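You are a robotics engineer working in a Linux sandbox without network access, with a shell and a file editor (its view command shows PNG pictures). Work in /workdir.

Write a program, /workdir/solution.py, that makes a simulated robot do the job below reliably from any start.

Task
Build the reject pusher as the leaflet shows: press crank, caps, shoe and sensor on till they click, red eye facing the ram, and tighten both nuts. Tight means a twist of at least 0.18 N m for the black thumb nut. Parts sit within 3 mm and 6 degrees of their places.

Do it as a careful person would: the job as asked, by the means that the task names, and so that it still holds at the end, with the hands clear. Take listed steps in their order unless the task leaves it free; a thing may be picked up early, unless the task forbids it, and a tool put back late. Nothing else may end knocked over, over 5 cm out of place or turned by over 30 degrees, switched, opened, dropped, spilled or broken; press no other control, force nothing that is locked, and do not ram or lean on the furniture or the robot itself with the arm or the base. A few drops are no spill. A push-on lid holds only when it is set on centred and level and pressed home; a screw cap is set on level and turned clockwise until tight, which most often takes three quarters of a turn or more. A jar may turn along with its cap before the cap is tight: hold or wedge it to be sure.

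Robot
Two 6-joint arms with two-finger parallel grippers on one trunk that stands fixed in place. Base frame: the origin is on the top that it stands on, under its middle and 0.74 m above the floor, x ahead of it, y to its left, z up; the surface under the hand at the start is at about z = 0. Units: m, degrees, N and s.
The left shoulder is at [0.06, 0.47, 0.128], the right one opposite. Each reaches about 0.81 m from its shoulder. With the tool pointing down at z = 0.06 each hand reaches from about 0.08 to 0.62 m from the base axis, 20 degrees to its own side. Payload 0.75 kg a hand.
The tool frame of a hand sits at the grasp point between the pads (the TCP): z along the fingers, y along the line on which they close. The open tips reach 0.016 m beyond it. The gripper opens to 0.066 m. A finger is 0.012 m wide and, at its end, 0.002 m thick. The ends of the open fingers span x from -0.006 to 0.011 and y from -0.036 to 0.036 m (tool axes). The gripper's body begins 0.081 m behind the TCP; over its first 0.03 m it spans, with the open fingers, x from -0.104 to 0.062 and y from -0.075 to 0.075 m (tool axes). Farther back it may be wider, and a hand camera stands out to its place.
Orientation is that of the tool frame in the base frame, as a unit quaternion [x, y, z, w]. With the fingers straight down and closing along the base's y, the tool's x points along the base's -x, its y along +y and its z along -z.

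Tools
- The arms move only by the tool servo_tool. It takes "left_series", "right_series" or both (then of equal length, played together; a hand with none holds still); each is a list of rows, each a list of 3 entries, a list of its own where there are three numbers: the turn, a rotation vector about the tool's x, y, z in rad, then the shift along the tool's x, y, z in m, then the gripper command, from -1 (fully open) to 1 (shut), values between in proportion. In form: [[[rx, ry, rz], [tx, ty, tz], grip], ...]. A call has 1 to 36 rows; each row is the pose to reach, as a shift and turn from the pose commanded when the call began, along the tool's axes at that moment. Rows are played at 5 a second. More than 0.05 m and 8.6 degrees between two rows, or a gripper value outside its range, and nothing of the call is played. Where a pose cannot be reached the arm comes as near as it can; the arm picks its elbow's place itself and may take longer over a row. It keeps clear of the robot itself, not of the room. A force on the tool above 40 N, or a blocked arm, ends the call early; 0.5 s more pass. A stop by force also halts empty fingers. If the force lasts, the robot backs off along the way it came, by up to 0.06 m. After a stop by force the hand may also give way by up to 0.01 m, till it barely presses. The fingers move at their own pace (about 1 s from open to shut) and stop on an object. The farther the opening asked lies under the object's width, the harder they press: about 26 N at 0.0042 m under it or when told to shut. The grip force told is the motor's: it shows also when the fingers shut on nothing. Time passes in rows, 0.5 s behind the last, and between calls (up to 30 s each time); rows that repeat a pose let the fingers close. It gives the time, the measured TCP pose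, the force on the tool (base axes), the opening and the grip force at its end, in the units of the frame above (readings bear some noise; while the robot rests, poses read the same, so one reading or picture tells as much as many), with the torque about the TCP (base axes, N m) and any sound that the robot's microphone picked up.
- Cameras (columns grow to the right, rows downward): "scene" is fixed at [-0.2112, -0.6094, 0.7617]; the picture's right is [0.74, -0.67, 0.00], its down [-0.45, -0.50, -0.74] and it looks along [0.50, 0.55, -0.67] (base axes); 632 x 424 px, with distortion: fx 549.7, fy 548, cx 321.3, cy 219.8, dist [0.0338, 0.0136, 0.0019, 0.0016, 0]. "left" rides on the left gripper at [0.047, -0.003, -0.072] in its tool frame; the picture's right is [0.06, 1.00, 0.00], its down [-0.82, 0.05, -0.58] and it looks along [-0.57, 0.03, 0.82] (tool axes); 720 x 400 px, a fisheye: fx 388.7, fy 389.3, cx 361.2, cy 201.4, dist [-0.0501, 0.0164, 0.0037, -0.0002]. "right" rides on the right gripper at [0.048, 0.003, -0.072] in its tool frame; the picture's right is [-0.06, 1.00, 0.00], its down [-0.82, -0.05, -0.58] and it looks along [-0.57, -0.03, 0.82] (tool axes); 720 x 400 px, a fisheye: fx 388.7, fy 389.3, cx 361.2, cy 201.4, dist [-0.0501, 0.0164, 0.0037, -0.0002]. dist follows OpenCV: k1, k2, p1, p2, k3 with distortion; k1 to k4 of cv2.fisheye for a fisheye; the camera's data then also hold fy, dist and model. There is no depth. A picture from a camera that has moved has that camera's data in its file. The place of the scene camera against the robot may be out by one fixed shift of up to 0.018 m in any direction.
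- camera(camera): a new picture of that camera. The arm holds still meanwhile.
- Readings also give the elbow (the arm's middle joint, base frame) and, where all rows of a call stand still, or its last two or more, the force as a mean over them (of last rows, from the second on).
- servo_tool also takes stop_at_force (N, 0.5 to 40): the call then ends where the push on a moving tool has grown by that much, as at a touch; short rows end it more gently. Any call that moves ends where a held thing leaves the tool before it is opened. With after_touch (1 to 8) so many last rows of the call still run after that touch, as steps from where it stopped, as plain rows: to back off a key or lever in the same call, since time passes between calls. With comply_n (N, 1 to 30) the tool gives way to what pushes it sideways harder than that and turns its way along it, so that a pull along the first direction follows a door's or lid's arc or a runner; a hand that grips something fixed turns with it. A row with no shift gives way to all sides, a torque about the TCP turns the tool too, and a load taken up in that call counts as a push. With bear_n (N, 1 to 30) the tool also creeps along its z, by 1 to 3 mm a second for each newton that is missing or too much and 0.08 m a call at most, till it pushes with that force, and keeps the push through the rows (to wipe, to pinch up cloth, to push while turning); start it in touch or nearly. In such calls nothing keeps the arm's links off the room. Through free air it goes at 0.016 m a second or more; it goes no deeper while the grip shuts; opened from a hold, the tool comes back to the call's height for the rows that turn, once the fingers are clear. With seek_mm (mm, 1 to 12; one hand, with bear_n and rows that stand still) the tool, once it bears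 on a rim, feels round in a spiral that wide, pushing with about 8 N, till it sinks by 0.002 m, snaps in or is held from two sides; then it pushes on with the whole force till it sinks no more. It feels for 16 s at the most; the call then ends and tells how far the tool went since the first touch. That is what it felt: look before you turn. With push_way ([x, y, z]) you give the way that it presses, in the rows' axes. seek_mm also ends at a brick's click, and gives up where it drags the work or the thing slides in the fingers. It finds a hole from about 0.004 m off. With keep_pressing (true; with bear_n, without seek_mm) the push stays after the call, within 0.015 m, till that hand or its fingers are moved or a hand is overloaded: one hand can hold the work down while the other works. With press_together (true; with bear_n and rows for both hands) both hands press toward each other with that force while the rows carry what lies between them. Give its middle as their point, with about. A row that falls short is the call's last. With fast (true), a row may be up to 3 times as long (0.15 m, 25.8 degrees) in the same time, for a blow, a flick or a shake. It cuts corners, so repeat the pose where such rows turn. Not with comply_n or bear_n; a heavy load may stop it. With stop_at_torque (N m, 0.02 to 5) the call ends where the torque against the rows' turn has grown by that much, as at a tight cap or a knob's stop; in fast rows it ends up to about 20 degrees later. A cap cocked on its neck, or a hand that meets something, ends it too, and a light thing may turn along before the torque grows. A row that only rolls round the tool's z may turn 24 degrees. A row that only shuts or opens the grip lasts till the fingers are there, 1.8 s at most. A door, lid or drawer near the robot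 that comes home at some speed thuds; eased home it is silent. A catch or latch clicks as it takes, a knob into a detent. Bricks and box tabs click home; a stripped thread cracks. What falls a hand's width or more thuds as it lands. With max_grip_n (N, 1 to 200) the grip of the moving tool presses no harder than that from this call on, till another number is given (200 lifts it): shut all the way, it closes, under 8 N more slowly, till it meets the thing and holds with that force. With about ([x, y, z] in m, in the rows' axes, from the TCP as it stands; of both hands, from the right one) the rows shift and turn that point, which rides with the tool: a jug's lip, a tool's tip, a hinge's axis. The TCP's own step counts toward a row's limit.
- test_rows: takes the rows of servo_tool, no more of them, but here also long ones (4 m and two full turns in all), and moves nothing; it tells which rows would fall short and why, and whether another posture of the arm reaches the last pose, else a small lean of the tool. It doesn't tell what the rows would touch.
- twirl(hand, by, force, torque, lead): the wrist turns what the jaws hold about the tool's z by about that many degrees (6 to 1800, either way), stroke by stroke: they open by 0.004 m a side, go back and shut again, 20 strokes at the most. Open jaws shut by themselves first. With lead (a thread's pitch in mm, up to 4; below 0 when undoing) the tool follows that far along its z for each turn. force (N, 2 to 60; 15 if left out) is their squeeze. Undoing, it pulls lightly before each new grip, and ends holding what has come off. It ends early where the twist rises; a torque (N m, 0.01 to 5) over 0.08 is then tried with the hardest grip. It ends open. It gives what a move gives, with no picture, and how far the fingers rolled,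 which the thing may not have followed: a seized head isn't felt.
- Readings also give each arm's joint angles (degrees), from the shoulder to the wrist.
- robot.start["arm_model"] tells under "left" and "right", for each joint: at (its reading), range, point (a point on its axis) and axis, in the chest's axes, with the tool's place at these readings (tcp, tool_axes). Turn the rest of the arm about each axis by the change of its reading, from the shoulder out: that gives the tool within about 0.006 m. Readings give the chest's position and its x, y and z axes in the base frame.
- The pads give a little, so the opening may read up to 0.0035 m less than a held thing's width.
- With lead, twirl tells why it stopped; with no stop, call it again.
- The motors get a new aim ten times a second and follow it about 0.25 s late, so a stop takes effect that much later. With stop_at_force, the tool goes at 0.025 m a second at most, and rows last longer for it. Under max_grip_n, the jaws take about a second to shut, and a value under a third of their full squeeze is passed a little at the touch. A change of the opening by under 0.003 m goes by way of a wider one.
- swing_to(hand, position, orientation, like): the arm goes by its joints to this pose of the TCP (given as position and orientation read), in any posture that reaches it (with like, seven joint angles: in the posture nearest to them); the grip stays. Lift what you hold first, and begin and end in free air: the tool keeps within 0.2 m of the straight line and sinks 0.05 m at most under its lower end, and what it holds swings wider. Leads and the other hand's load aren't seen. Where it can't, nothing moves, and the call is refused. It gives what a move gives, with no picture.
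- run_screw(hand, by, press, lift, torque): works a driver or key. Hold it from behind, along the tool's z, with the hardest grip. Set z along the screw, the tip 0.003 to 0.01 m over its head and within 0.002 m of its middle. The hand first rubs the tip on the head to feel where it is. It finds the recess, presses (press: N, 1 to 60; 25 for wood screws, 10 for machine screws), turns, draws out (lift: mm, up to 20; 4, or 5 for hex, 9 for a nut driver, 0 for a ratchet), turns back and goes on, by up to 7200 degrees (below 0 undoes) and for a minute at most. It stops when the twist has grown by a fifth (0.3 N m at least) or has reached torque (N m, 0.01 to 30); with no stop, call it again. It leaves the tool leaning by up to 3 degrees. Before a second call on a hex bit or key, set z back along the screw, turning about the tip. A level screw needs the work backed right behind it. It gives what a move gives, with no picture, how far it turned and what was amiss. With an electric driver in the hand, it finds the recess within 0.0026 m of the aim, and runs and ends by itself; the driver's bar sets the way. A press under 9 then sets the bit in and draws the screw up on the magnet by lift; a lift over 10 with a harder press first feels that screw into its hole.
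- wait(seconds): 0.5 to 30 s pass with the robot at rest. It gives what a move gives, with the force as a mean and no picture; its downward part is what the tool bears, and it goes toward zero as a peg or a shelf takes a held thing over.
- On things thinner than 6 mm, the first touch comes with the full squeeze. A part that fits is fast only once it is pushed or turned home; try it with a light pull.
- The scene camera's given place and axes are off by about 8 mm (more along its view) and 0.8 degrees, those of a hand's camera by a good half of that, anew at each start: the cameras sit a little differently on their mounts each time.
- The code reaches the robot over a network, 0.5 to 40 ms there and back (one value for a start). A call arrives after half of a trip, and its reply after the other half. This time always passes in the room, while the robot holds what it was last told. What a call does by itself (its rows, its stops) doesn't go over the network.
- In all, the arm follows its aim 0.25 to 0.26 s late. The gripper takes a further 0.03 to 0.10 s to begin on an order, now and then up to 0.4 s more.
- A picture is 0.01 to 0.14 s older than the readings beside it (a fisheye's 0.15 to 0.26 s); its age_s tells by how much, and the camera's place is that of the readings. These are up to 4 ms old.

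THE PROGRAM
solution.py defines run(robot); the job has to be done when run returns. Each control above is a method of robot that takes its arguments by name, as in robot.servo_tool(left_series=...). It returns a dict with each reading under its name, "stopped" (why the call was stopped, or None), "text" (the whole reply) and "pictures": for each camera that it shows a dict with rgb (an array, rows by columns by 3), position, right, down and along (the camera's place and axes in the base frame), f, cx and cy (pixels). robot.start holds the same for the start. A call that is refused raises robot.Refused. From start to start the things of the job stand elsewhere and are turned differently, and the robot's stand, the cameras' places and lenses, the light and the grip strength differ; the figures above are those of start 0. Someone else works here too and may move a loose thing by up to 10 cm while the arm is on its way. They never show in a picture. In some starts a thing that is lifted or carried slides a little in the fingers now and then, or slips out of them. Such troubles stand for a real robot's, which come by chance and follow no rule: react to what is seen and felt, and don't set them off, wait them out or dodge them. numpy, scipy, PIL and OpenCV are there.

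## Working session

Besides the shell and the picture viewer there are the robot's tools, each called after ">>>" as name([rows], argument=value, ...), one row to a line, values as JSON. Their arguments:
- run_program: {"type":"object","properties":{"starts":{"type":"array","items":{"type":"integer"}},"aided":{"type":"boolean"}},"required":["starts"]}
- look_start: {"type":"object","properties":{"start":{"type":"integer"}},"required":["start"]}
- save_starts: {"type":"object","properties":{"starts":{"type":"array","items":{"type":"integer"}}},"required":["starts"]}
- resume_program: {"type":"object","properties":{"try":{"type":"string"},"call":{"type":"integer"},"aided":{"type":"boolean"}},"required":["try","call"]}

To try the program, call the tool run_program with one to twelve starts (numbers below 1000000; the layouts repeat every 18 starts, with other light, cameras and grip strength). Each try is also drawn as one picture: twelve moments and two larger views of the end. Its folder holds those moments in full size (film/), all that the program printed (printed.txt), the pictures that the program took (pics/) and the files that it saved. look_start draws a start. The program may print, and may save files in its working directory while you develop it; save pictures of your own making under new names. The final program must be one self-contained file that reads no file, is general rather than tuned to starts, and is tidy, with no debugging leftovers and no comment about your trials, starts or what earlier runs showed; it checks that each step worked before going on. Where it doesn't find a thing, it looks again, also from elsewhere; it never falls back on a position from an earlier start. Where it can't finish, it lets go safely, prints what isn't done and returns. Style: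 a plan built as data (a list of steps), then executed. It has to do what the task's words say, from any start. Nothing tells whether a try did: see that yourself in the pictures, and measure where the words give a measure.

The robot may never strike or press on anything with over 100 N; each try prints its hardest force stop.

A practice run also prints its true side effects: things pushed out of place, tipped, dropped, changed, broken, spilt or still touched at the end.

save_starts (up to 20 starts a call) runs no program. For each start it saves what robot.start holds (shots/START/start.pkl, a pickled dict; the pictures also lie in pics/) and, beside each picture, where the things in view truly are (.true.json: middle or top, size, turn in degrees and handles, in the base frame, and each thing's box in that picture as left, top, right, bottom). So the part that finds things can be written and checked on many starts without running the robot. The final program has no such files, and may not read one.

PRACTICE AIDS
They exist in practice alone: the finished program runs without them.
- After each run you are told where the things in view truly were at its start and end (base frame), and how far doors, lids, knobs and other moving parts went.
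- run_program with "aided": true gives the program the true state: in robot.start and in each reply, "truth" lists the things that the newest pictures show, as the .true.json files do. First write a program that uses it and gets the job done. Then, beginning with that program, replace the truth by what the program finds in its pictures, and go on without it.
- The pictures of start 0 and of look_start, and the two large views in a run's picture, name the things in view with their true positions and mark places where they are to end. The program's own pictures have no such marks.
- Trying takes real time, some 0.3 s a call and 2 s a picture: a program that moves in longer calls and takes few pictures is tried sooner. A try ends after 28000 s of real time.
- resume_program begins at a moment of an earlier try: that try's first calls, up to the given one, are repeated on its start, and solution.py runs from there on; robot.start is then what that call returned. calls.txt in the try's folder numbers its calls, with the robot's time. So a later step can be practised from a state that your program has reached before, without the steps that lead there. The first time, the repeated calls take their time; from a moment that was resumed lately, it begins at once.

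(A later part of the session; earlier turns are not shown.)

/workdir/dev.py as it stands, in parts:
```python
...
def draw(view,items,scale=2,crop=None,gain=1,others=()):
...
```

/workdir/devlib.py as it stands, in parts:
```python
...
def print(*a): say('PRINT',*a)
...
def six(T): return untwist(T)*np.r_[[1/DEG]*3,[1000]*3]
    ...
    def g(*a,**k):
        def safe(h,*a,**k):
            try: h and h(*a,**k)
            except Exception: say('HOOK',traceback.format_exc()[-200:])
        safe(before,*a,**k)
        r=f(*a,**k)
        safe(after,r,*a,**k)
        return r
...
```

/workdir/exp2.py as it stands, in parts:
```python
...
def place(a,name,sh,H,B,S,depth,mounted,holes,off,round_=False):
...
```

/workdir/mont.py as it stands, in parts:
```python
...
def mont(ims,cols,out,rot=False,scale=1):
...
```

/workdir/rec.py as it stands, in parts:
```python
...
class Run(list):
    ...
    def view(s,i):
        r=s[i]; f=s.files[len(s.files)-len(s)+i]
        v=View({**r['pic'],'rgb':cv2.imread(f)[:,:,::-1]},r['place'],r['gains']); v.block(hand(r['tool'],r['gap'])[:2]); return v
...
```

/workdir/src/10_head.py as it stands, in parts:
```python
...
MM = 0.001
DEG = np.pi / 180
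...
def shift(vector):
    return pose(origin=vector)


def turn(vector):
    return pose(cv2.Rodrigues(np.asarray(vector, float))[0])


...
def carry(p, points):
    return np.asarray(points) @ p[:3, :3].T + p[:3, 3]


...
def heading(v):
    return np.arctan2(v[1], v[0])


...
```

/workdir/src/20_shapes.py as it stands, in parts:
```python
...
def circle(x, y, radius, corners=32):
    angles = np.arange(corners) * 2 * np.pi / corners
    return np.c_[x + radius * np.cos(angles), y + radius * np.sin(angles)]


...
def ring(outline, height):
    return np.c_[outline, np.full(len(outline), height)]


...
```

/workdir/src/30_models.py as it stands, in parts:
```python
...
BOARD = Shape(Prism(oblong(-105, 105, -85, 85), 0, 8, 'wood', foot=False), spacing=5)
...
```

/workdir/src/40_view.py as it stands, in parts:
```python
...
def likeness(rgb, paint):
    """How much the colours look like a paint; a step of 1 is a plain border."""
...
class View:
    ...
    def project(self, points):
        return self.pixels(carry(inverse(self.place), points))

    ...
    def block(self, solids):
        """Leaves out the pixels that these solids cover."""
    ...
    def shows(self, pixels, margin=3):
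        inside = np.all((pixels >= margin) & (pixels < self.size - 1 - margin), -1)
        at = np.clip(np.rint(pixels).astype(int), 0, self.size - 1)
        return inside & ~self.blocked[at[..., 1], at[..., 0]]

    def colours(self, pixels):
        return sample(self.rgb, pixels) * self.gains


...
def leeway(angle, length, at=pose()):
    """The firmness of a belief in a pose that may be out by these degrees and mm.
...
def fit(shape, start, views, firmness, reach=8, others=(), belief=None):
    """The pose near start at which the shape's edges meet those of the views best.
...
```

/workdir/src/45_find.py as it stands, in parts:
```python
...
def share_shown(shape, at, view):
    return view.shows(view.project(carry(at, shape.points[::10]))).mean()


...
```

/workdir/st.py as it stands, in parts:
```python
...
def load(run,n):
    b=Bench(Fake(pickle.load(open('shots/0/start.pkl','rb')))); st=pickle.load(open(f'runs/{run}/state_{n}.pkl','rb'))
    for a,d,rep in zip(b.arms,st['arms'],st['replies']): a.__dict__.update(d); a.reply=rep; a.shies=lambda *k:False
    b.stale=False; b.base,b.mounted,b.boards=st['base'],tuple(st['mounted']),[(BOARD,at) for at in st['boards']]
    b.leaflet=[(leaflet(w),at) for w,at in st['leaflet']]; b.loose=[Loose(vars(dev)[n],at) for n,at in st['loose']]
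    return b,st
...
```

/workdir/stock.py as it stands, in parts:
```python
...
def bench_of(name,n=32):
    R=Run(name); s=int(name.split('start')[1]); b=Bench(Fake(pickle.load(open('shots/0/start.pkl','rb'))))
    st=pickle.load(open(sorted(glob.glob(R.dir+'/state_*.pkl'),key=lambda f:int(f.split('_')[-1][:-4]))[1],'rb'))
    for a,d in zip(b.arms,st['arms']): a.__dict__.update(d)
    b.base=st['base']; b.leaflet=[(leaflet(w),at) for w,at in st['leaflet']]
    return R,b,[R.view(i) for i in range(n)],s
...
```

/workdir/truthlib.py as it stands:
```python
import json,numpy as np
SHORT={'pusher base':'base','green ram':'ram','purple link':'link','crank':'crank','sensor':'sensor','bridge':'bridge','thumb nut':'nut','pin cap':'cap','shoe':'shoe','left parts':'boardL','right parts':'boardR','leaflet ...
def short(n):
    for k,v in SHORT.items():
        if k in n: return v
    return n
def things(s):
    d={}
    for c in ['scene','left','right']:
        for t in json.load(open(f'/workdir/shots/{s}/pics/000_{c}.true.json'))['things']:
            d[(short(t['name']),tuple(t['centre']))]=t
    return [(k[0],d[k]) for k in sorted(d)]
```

View /workdir/v/a.png

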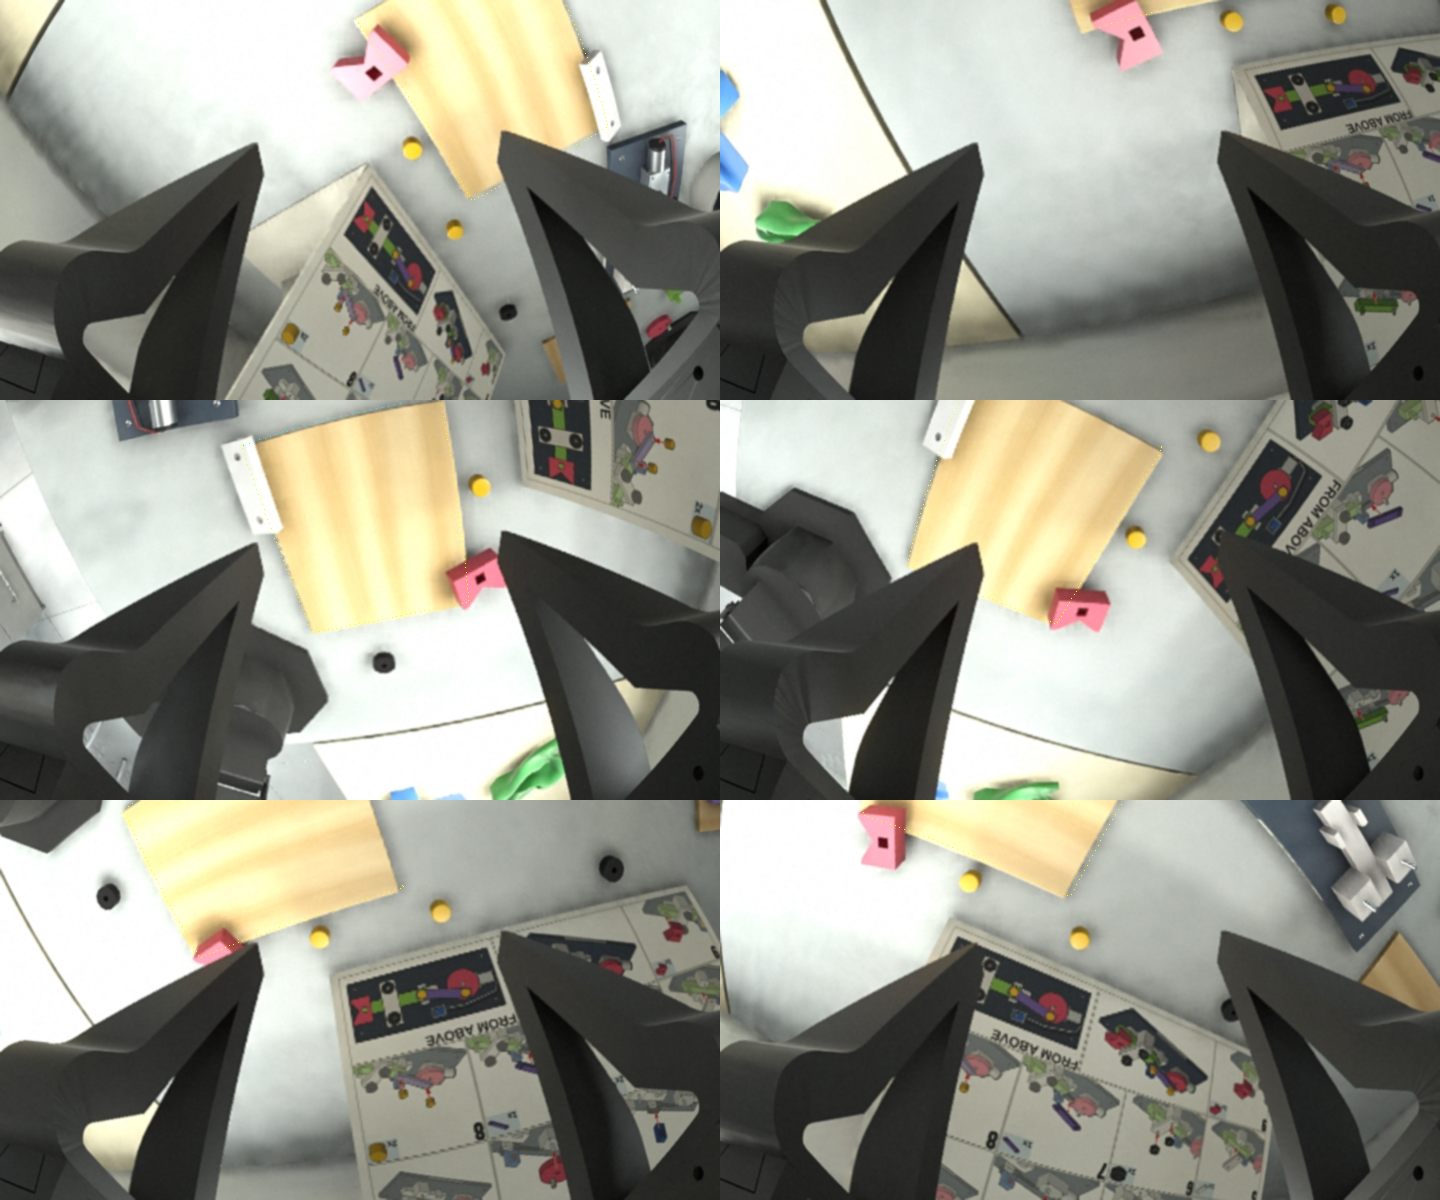

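```bash
cd /workdir && cat > t.py <<'E'
from stock import *
R,b,V,s=bench_of('025_start52')
for v in V: v.block(b.stand+b.leaflet)
foot=np.array([.27,-.2975,.004])
views = [view for view in V if view.shows(view.project(foot + ring(circle(0, 0, 0.004, 4), 0.006))).all()]
views = sorted(views, key=lambda view: -norm(view.place[:3, 3] - foot))[-3:]
print([V.index(v) for v in views],views[0].gains)
ims=[]
for yaw in (86,88,90):
    f=fit(BOARD,shift([.27,-.2975,0])@turn(Z*yaw*DEG),views,leeway(8,8),16); print(yaw,f.score,six(f.at))
for v in views:
    ims+=[draw(v,[(BOARD,f.at)],1),cv2.cvtColor((np.clip(likeness(v.rgb*v.gains,'wood'),0,1)*255).astype(np.uint8),cv2.COLOR_GRAY2BGR)]
    print(v.colours(v.project(carry(f.at,[[[0,0,.008],[.05,.03,.008],[-.07,-.05,.008],[0,.13,0],[0,-.13,0]]]))))
mont(ims,2,'v/a.png')
E
python t.py
```

```text
[15, 16, 20] [0.98 0.97 1.05]
86 0.4221215928140238 [  -1.73    3.7    88.24  268.13 -299.98   -7.72]
88 0.4218815332749386 [  -1.72    3.72   88.23  268.14 -299.98   -7.74]
90 0.42221255453750606 [  -1.74    3.72   88.24  268.13 -299.99   -7.75]
[[[250.53 240.94 197.04]
  [241.68 208.88 156.17]
  [226.95 193.34 146.74]
  [219.09 224.43 232.68]
  [218.11 220.54 228.49]]]
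[[[249.54 246.77 206.48]
  [247.58 213.74 158.26]
  [234.81 199.17 151.98]
  [250.53 246.77 213.81]
  [230.88 234.14 243.16]]]
[[[250.53 246.77 203.33]
  [248.56 216.65 160.36]
  [249.54 246.77 211.72]
  [228.91 233.17 243.16]
  [249.54 229.28 183.42]]]
```

View /workdir/v/a.png

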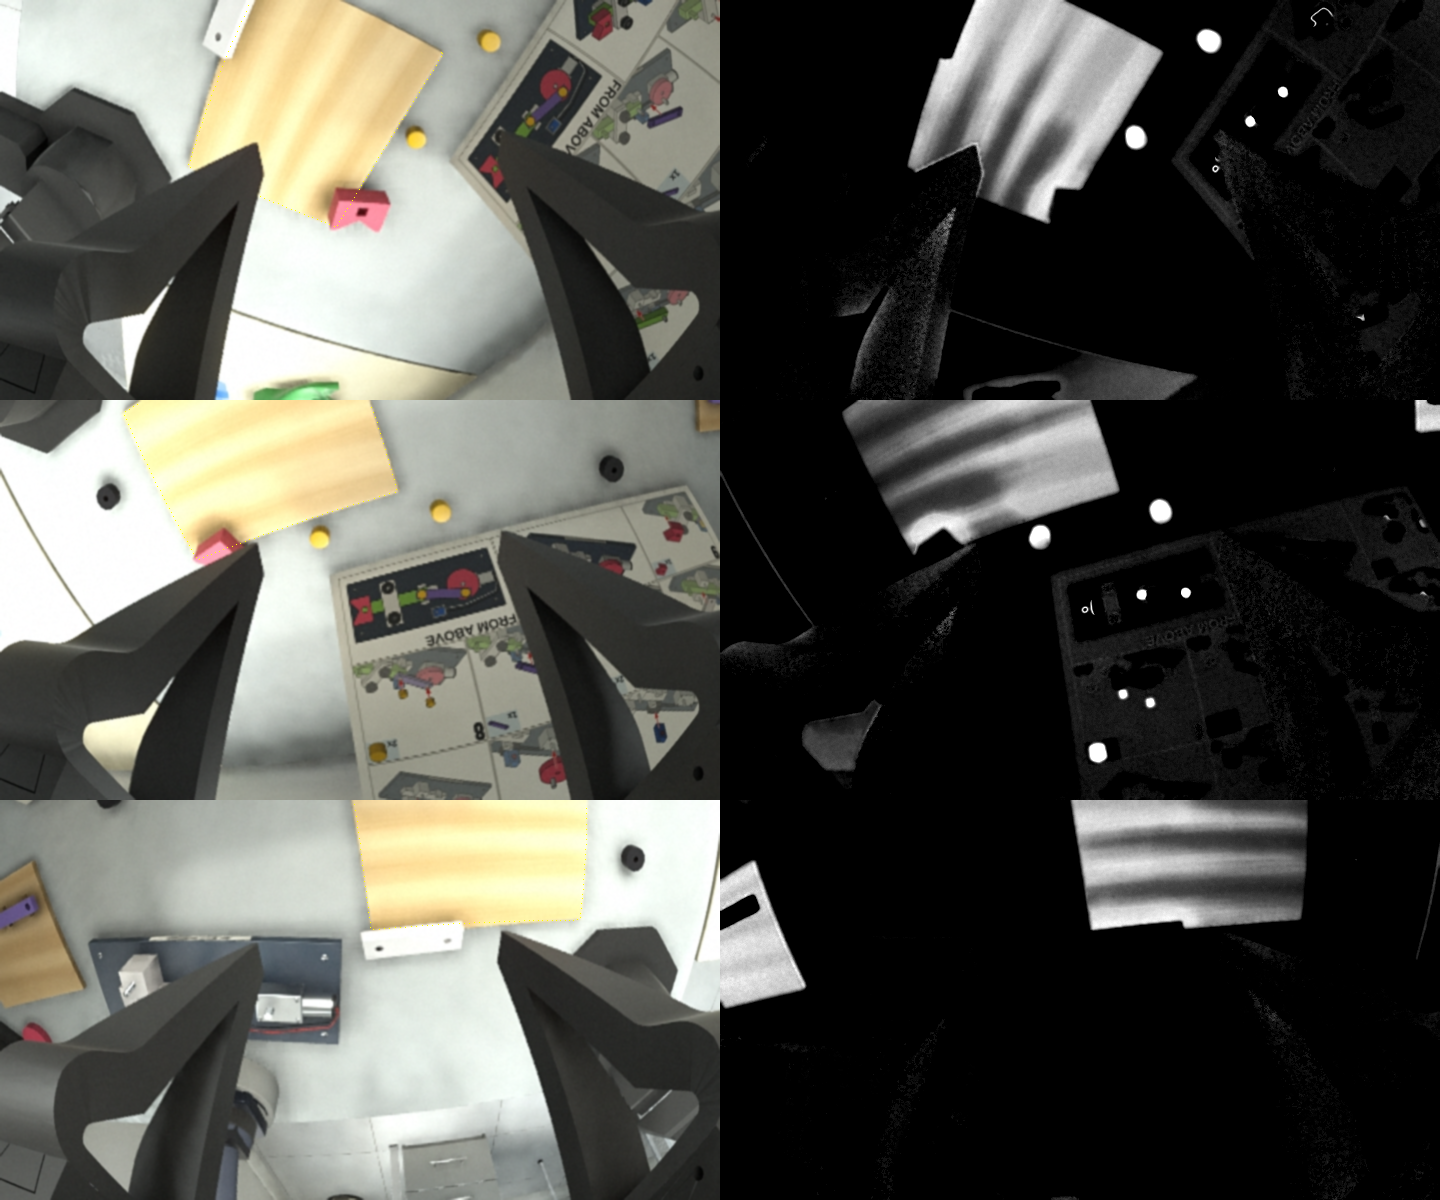

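```bash
cd /workdir && cat truthlib.py; cat > t.py <<'E'
from truthlib import things
for s in range(18):
    print(s,[{a:b for a,b in t.items() if a not in('box','name')} for k,t in things(s) if 'board' in k])
E
python t.py | cut -c1-330; grep -h "cal " runs/025_start52/log.txt runs/024_start16/log.txt
```

```text
import json,numpy as np
SHORT={'pusher base':'base','green ram':'ram','purple link':'link','crank':'crank','sensor':'sensor','bridge':'bridge','thumb nut':'nut','pin cap':'cap','shoe':'shoe','left parts':'boardL','right parts':'boardR','leaflet':'leaflet'}
def short(n):
    for k,v in SHORT.items():
        if k in n: return v
    return n
def things(s):
    d={}
    for c in ['scene','left','right']:
        for t in json.load(open(f'/workdir/shots/{s}/pics/000_{c}.true.json'))['things']:
            d[(short(t['name']),tuple(t['centre']))]=t
    return [(k[0],d[k]) for k in sorted(d)]
0 [{'centre': [0.264, 0.322, 0.008], 'size': [0.21, 0.17, 0.015], 'yaw': -90.0, 'tilt': 0, 'foot_top_z': [0.0, 0.015]}, {'centre': [0.263, -0.246, 0.004], 'size': [0.21, 0.17, 0.008], 'yaw': -90.0, 'tilt': 0, 'foot_top_z': [0.0, 0.008]}]
1 [{'centre': [0.243, 0.295, 0.008], 'size': [0.21, 0.17, 0.015], 'yaw': -98.0, 'tilt': 0, 'foot_top_z': [0.0, 0.015]}, {'centre': [0.252, -0.29, 0.004], 'size': [0.21, 0.17, 0.008], 'yaw': -94.0, 'tilt': 0, 'foot_top_z': [0.0, 0.008]}]
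2 [{'centre': [0.263, 0.314, 0.008], 'size': [0.21, 0.17, 0.015], 'yaw': -90.0, 'tilt': 0, 'foot_top_z': [0.0, 0.015]}, {'centre': [0.263, -0.246, 0.004], 'size': [0.21, 0.17, 0.008], 'yaw': -90.0, 'tilt': 0, 'foot_top_z': [0.0, 0.008]}]
3 [{'centre': [0.202, 0.275, 0.008], 'size': [0.21, 0.17, 0.015], 'yaw': -98.0, 'tilt': 0, 'foot_top_z': [0.0, 0.015]}, {'centre': [0.223, -0.301, 0.004], 'size': [0.21, 0.17, 0.008], 'yaw': -90.0, 'tilt': 0, 'foot_top_z': [0.0, 0.008]}]
4 [{'centre': [0.213, 0.264, 0.008], 'size': [0.21, 0.17, 0.015], 'yaw': -90.0, 'tilt': 0, 'foot_top_z': [0.0, 0.015]}, {'centre': [0.207, -0.288, 0.004], 'size': [0.21, 0.17, 0.008], 'yaw': -89.0, 'tilt': 0, 'foot_top_z': [0.0, 0.008]}]
5 [{'centre': [0.272, 0.32, 0.008], 'size': [0.21, 0.17, 0.015], 'yaw': -93.0, 'tilt': 0, 'foot_top_z': [0.0, 0.015]}, {'centre': [0.263, -0.246, 0.004], 'size': [0.21, 0.17, 0.008], 'yaw': -90.0, 'tilt': 0, 'foot_top_z': [0.0, 0.008]}]
6 [{'centre': [0.263, 0.314, 0.008], 'size': [0.21, 0.17, 0.015], 'yaw': -90.0, 'tilt': 0, 'foot_top_z': [0.0, 0.015]}, {'centre': [0.249, -0.239, 0.004], 'size': [0.21, 0.17, 0.008], 'yaw': -82.0, 'tilt': 0, 'foot_top_z': [0.0, 0.008]}]
7 [{'centre': [0.195, 0.266, 0.008], 'size': [0.21, 0.17, 0.015], 'yaw': -78.0, 'tilt': 0, 'foot_top_z': [0.0, 0.015]}, {'centre': [0.208, -0.288, 0.004], 'size': [0.21, 0.17, 0.008], 'yaw': -87.0, 'tilt': 0, 'foot_top_z': [0.0, 0.008]}]
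8 [{'centre': [0.263, 0.264, 0.008], 'size': [0.21, 0.17, 0.015], 'yaw': -90.0, 'tilt': 0, 'foot_top_z': [0.0, 0.015]}, {'centre': [0.263, -0.296, 0.004], 'size': [0.21, 0.17, 0.008], 'yaw': -90.0, 'tilt': 0, 'foot_top_z': [0.0, 0.008]}]
9 [{'centre': [0.263, 0.314, 0.008], 'size': [0.21, 0.17, 0.015], 'yaw': -90.0, 'tilt': 0, 'foot_top_z': [0.0, 0.015]}, {'centre': [0.25, -0.231, 0.004], 'size': [0.21, 0.17, 0.008], 'yaw': -96.0, 'tilt': 0, 'foot_top_z': [0.0, 0.008]}]
10 [{'centre': [0.263, 0.314, 0.008], 'size': [0.21, 0.17, 0.015], 'yaw': -90.0, 'tilt': 0, 'foot_top_z': [0.0, 0.015]}, {'centre': [0.263, -0.246, 0.004], 'size': [0.21, 0.17, 0.008], 'yaw': -90.0, 'tilt': 0, 'foot_top_z': [0.0, 0.008]}]
11 [{'centre': [0.263, 0.314, 0.008], 'size': [0.21, 0.17, 0.015], 'yaw': -90.0, 'tilt': 0, 'foot_top_z': [0.0, 0.015]}, {'centre': [0.263, -0.246, 0.004], 'size': [0.21, 0.17, 0.008], 'yaw': -90.0, 'tilt': 0, 'foot_top_z': [0.0, 0.008]}]
12 [{'centre': [0.263, 0.314, 0.008], 'size': [0.21, 0.17, 0.015], 'yaw': -90.0, 'tilt': 0, 'foot_top_z': [0.0, 0.015]}, {'centre': [0.263, -0.246, 0.004], 'size': [0.21, 0.17, 0.008], 'yaw': -90.0, 'tilt': 0, 'foot_top_z': [0.0, 0.008]}]
13 [{'centre': [0.245, 0.325, 0.008], 'size': [0.21, 0.17, 0.015], 'yaw': -88.0, 'tilt': 0, 'foot_top_z': [0.0, 0.015]}, {'centre': [0.263, -0.246, 0.004], 'size': [0.21, 0.17, 0.008], 'yaw': -90.0, 'tilt': 0, 'foot_top_z': [0.0, 0.008]}]
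14 [{'centre': [0.263, 0.264, 0.008], 'size': [0.21, 0.17, 0.015], 'yaw': -90.0, 'tilt': 0, 'foot_top_z': [0.0, 0.015]}, {'centre': [0.263, -0.296, 0.004], 'size': [0.21, 0.17, 0.008], 'yaw': -90.0, 'tilt': 0, 'foot_top_z': [0.0, 0.008]}]
15 [{'centre': [0.263, 0.272, 0.008], 'size': [0.21, 0.17, 0.015], 'yaw': -90.0, 'tilt': 0, 'foot_top_z': [0.0, 0.015]}, {'centre': [0.257, -0.305, 0.004], 'size': [0.21, 0.17, 0.008], 'yaw': -93.0, 'tilt': 0, 'foot_top_z': [0.0, 0.008]}]
16 [{'centre': [0.263, 0.264, 0.008], 'size': [0.21, 0.17, 0.015], 'yaw': -90.0, 'tilt': 0, 'foot_top_z': [0.0, 0.015]}, {'centre': [0.263, -0.296, 0.004], 'size': [0.21, 0.17, 0.008], 'yaw': -90.0, 'tilt': 0, 'foot_top_z': [0.0, 0.008]}]
17 [{'centre': [0.263, 0.314, 0.008], 'size': [0.21, 0.17, 0.015], 'yaw': -90.0, 'tilt': 0, 'foot_top_z': [0.0, 0.015]}, {'centre': [0.263, -0.246, 0.004], 'size': [0.21, 0.17, 0.008], 'yaw': -90.0, 'tilt': 0, 'foot_top_z': [0.0, 0.008]}]
[53|85s|p23] cal [ 0.1 -0.5  0.4 -2.  -3.1  5.3] [-0.3  0.1 -0.6 -0.7  0.5 -0.2] [ 78.1 155.6 -16.1]
[71|148s|p31] cal [ 0.1 -0.5  0.2 -2.  -3.   5.3] [-0.4 -0.1 -0.2 -0.6  0.2 -0.3] [ 78.2 155.3 -16.3]
[53|86s|p23] cal [ 0.2 -0.6  0.5 -2.1 -3.   5.4] [-0.2  0.  -0.4 -0.6  0.2 -0.2] [ 78.2 154.4 -15.6]
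[71|150s|p31] cal [ 0.1 -0.5  0.2 -2.  -2.9  5.3] [-0.3 -0.1 -0.3 -0.6  0.1 -0.3] [ 78.2 154.6 -16.1]
```

```bash
cd /workdir && cat > t.py <<'E'
from stock import *
for run in ('025_start52','024_start16'):
  R,b,V,s=bench_of(run)
  for v in V: v.block(b.stand+b.leaflet)
  at=shift([.27,-.2975,0])@turn(Z*90*DEG)
  for i,v in enumerate(V):
    if share_shown(BOARD,at,v)>.3:
        f=fit(BOARD,at,[v],leeway([.02,.02,8],[8,8,8]),16); g=fit(BOARD,at,[v],leeway(8,8),16); print(i,f'{f.score:.2f} {f.share:.2f}',six(f.at),f'{g.score:.2f}',six(g.at),(R[i]['joints']/DEG).round())
  print(six(b.arms[1].mount),R[15]['pic']['f'],R[15]['pic']['dist'])
E
python t.py
```

```text
0 0.52 0.35 [   0.     -0.     89.89  267.15 -298.15    0.98] 0.70 [   5.2    -2.25   90.49  268.01 -295.74   -4.47] [-16. -13. 100.  -0.  93.  44.]
6 0.28 1.00 [  -0.      0.     87.06  269.54 -309.32   -7.09] 0.36 [   0.28    2.1    86.67  269.12 -310.13   -5.62] [-51.  -2.  88.   0.  93.  34.]
8 0.48 0.57 [   0.      0.     87.56  267.66 -311.83   -8.81] 0.62 [  -5.3     5.73   88.61  268.96 -316.96    0.37] [-51.  -2.  88.   0.  94. 124.]
11 0.70 0.89 [  -0.     -0.     89.56  266.87 -299.36   -0.1 ] 0.71 [  -0.39   -0.33   89.8   266.77 -299.31   -0.01] [-69.  -3.  90.   0.  94. -19.]
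12 0.56 0.64 [  -0.      0.     89.38  268.22 -288.97  -13.53] 0.51 [  -6.58    5.34   88.48  266.83 -288.12   -1.  ] [ 16. -13. 100.   0.  93. -44.]
13 0.61 0.18 [   0.      0.     89.47  265.14 -298.92   -0.81] 0.62 [   1.03    0.39   89.56  265.24 -299.11   -0.77] [ 16. -13.  99.  -0.  93.  31.]
14 0.15 1.00 [  -0.      0.     86.67  266.07 -304.92   -9.38] 0.42 [  -3.66    6.53   87.96  267.35 -296.91   -7.59] [ 51.  -2.  88.  -0.  94. 151.]
15 0.60 0.80 [   0.     -0.     89.45  265.63 -299.08   -0.52] 0.47 [  -2.18    7.34   87.06  269.8  -299.76  -10.33] [ 51.  -2.  89.   0.  93. 111.]
16 0.44 0.67 [  -0.      0.     89.42  265.67 -300.5    -0.85] 0.52 [  -0.19    0.61   89.25  265.89 -299.98   -0.86] [51. -2. 88.  0. 94. 66.]
17 0.59 0.41 [   0.     -0.     89.49  266.91 -299.98   -1.4 ] 0.59 [  -0.37   -0.43   89.47  266.33 -300.12   -0.47] [51. -2. 88.  0. 94. 21.]
18 0.90 0.30 [  -0.      0.     89.45  271.02 -296.8   -15.3 ] 0.91 [  -7.13    1.42   88.46  268.39 -297.13   -6.16] [ 51.  -2.  88.   0.  94. -34.]
19 0.28 0.41 [  -0.      0.     86.37  270.21 -300.32   -0.48] 0.57 [  -6.77    3.03   88.79  269.34 -298.5     0.14] [ 51.  -2.  88.  -0.  94. -89.]
20 0.24 0.59 [  -0.      0.     86.79  271.1  -300.12    0.39] 0.44 [  -4.93    4.62   89.14  267.13 -298.52   -7.34] [  51.   -2.   89.   -0.   93. -124.]
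21 0.25 0.73 [  -0.      0.     86.72  268.35 -300.8    -5.84] 0.45 [  -3.05    5.45   88.84  267.69 -300.55   -9.34] [  51.   -2.   88.    0.   94. -159.]
22 0.23 0.46 [   0.      0.     86.1   272.82 -295.99    5.41] 0.30 [   0.4     5.18   86.25  272.2  -294.94    0.42] [  69.   -3.   90.   -0.   94. -126.]
23 0.46 0.51 [  -0.      0.     89.4   268.01 -300.97   -1.21] 0.63 [   0.75    1.04   89.28  268.68 -300.65   -0.79] [69. -3. 89.  0. 94. 19.]
24 0.42 1.00 [  -0.     -0.     89.21  266.66 -300.13   -0.06] 0.43 [  -0.15   -0.27   89.62  266.37 -299.95   -0.07] [ 85.  39.  49.  -8. 104. 143.]
29 0.28 1.00 [   0.     -0.     89.17  267.64 -299.67   -1.39] 0.30 [   0.39    0.36   88.57  268.12 -300.46   -1.9 ] [-79.  10.  95.   3.  64. -10.]
30 0.32 0.37 [   0.     -0.     86.41  272.17 -300.38    1.87] 0.32 [   0.63    0.38   86.37  272.52 -298.71    1.65] [-55.  21.  90. -36.  76.  64.]
31 0.39 0.43 [   0.      0.     86.75  272.72 -299.06    2.47] 0.44 [   2.39    1.43   86.43  272.61 -298.77    0.47] [-68.  31.  62. -13.  92.  93.]
[-27.17 -29.08  90.2   52.73  -1.85 -75.06] 388.7 [-0.05  0.02  0.   -0.  ]
0 0.64 0.37 [   0.     -0.     89.81  265.5  -298.73    0.05] 0.81 [   5.33   -2.14   90.32  265.94 -295.61   -4.91] [-16. -13. 100.  -0.  93.  44.]
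6 0.48 1.00 [  -0.      0.     88.53  266.26 -301.67   -3.38] 0.49 [   0.34    1.93   86.76  267.83 -308.97   -6.84] [-51.  -2.  88.   0.  94.  34.]
8 0.48 0.56 [   0.      0.     86.87  265.45 -312.11   -8.01] 0.66 [  -4.41    5.39   88.24  267.3  -316.81    0.15] [-51.  -2.  89.   0.  93. 124.]
11 0.71 0.94 [  -0.     -0.     89.49  266.14 -299.29   -2.02] 0.71 [  -0.24   -0.27   89.67  265.8  -298.82   -1.69] [-69.  -3.  90.   0.  94. -19.]
12 0.61 0.70 [  -0.     -0.     89.54  268.05 -288.66  -12.61] 0.56 [  -6.63    4.85   88.68  266.52 -287.77   -1.27] [ 16. -13. 100.  -0.  93. -44.]
13 0.60 0.18 [  -0.      0.     89.58  265.06 -298.99   -0.74] 0.60 [   0.04    0.65   89.51  265.12 -298.93   -0.74] [ 16. -13. 100.   0.  93.  31.]
14 0.57 0.97 [   0.     -0.     89.48  265.41 -298.65   -0.59] 0.47 [  -3.4     6.11   88.13  267.55 -298.42   -8.96] [ 51.  -2.  88.  -0.  94. 151.]
15 0.63 0.76 [   0.     -0.     89.51  265.59 -299.68   -0.73] 0.53 [  -2.87    7.12   87.42  269.7  -300.11  -10.43] [ 51.  -2.  88.  -0.  94. 111.]
16 0.86 0.52 [  -0.     -0.     89.46  265.64 -299.68   -0.84] 0.86 [  -0.52    0.56   89.3   265.97 -299.43   -1.45] [51. -2. 88.  0. 94. 66.]
17 0.72 0.41 [  -0.      0.     89.58  265.88 -300.18    0.06] 0.72 [   0.68    1.55   89.44  266.93 -299.85   -1.27] [51. -2. 88. -0. 94. 21.]
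18 0.89 0.30 [  -0.      0.     89.43  270.24 -296.08  -16.06] 0.90 [  -7.91    1.64   88.39  267.42 -296.38   -6.09] [ 51.  -2.  88.   0.  94. -34.]
19 0.26 0.41 [  -0.      0.     86.4   270.11 -299.69   -0.34] 0.55 [  -7.25    3.06   88.8   269.11 -297.86    0.3 ] [ 51.  -2.  88.  -0.  94. -89.]
20 0.34 0.54 [  -0.      0.     87.31  271.08 -299.85   -0.43] 0.65 [  -4.8     4.61   89.31  267.45 -298.13   -7.44] [  51.   -2.   88.   -0.   94. -124.]
21 0.30 0.71 [  -0.      0.     86.86  267.74 -300.85   -6.16] 0.52 [  -3.37    4.69   88.99  267.13 -299.92   -9.63] [  51.   -2.   88.    0.   94. -159.]
22 0.29 0.46 [   0.      0.     86.22  272.33 -296.66    4.58] 0.47 [   4.41    1.44   85.95  271.09 -301.42    0.61] [  70.   -3.   90.   -0.   94. -126.]
23 0.72 0.50 [   0.      0.     89.45  267.31 -300.26   -1.61] 0.82 [   0.97    1.34   89.29  268.15 -299.98   -1.09] [69. -3. 90.  0. 94. 19.]
24 0.54 1.00 [  -0.      0.     89.44  266.25 -299.98   -0.03] 0.55 [  -0.28   -0.09   89.61  266.18 -299.93    0.2 ] [ 85.  40.  48.  -8. 104. 144.]
29 0.58 1.00 [  -0.     -0.     89.3   267.2  -298.57   -1.06] 0.58 [  -0.32   -0.21   89.74  267.38 -298.73   -1.05] [-80.  10.  96.   4.  63. -10.]
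30 0.43 0.37 [   0.     -0.     86.81  271.38 -301.36    0.49] 0.43 [   0.36   -0.04   86.73  272.1  -298.5     1.29] [-55.  21.  90. -36.  76.  64.]
31 0.35 0.42 [   0.      0.     86.81  272.19 -298.74    2.89] 0.41 [   2.41    1.56   86.44  271.98 -298.77    0.76] [-68.  31.  63. -13.  91.  93.]
[-26.65 -28.45  89.89  48.77   0.61 -79.36] 388.7 [-0.05  0.02  0.   -0.  ]
```

```bash
cd /workdir && cat > t.py <<'E'
from stock import *
ims=[]
for run,k in (('024_start16',14),('024_start2',14),('024_start7',14),('024_start16',2),('024_start2',2),('024_start7',2)):
  R,b,V,s=bench_of(run)
  st=pickle.load(open(sorted(glob.glob(R.dir+'/state_*.pkl'),key=lambda f:int(f.split('_')[-1][:-4]))[1],'rb'))
  at=[a for a in st['boards'] if (a[1,3]<0)==(k>12)][0]; print(six(at))
  if heading(at[:3,0])<0: at=at@turn(Z*np.pi)
  v=V[k]
  g=np.dstack([*np.meshgrid(np.arange(-125,125,.5),np.arange(110,-110,-.5)),np.full((440,500),8.)])*MM
  im=np.clip(v.colours(v.project(carry(at,g))),0,255).astype(np.uint8)[:,:,::-1].copy()
  cv2.rectangle(im,(40,50),(460,390),(0,0,255),1); ims.append(im)
mont(ims,3,'v/a.png')
E
python t.py
```

```text
[   0.      0.     89.56  265.78 -299.75    0.  ]
[   0.      0.    -89.25  263.63 -246.4     0.  ]
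[   0.      0.    -86.6   212.56 -287.17    0.  ]
[ -0.    -0.   -90.51 270.36 261.31   0.  ]
[  0.     0.   -89.33 256.45 315.73   0.  ]
[  0.     0.   -77.5  196.42 267.43   0.  ]
```

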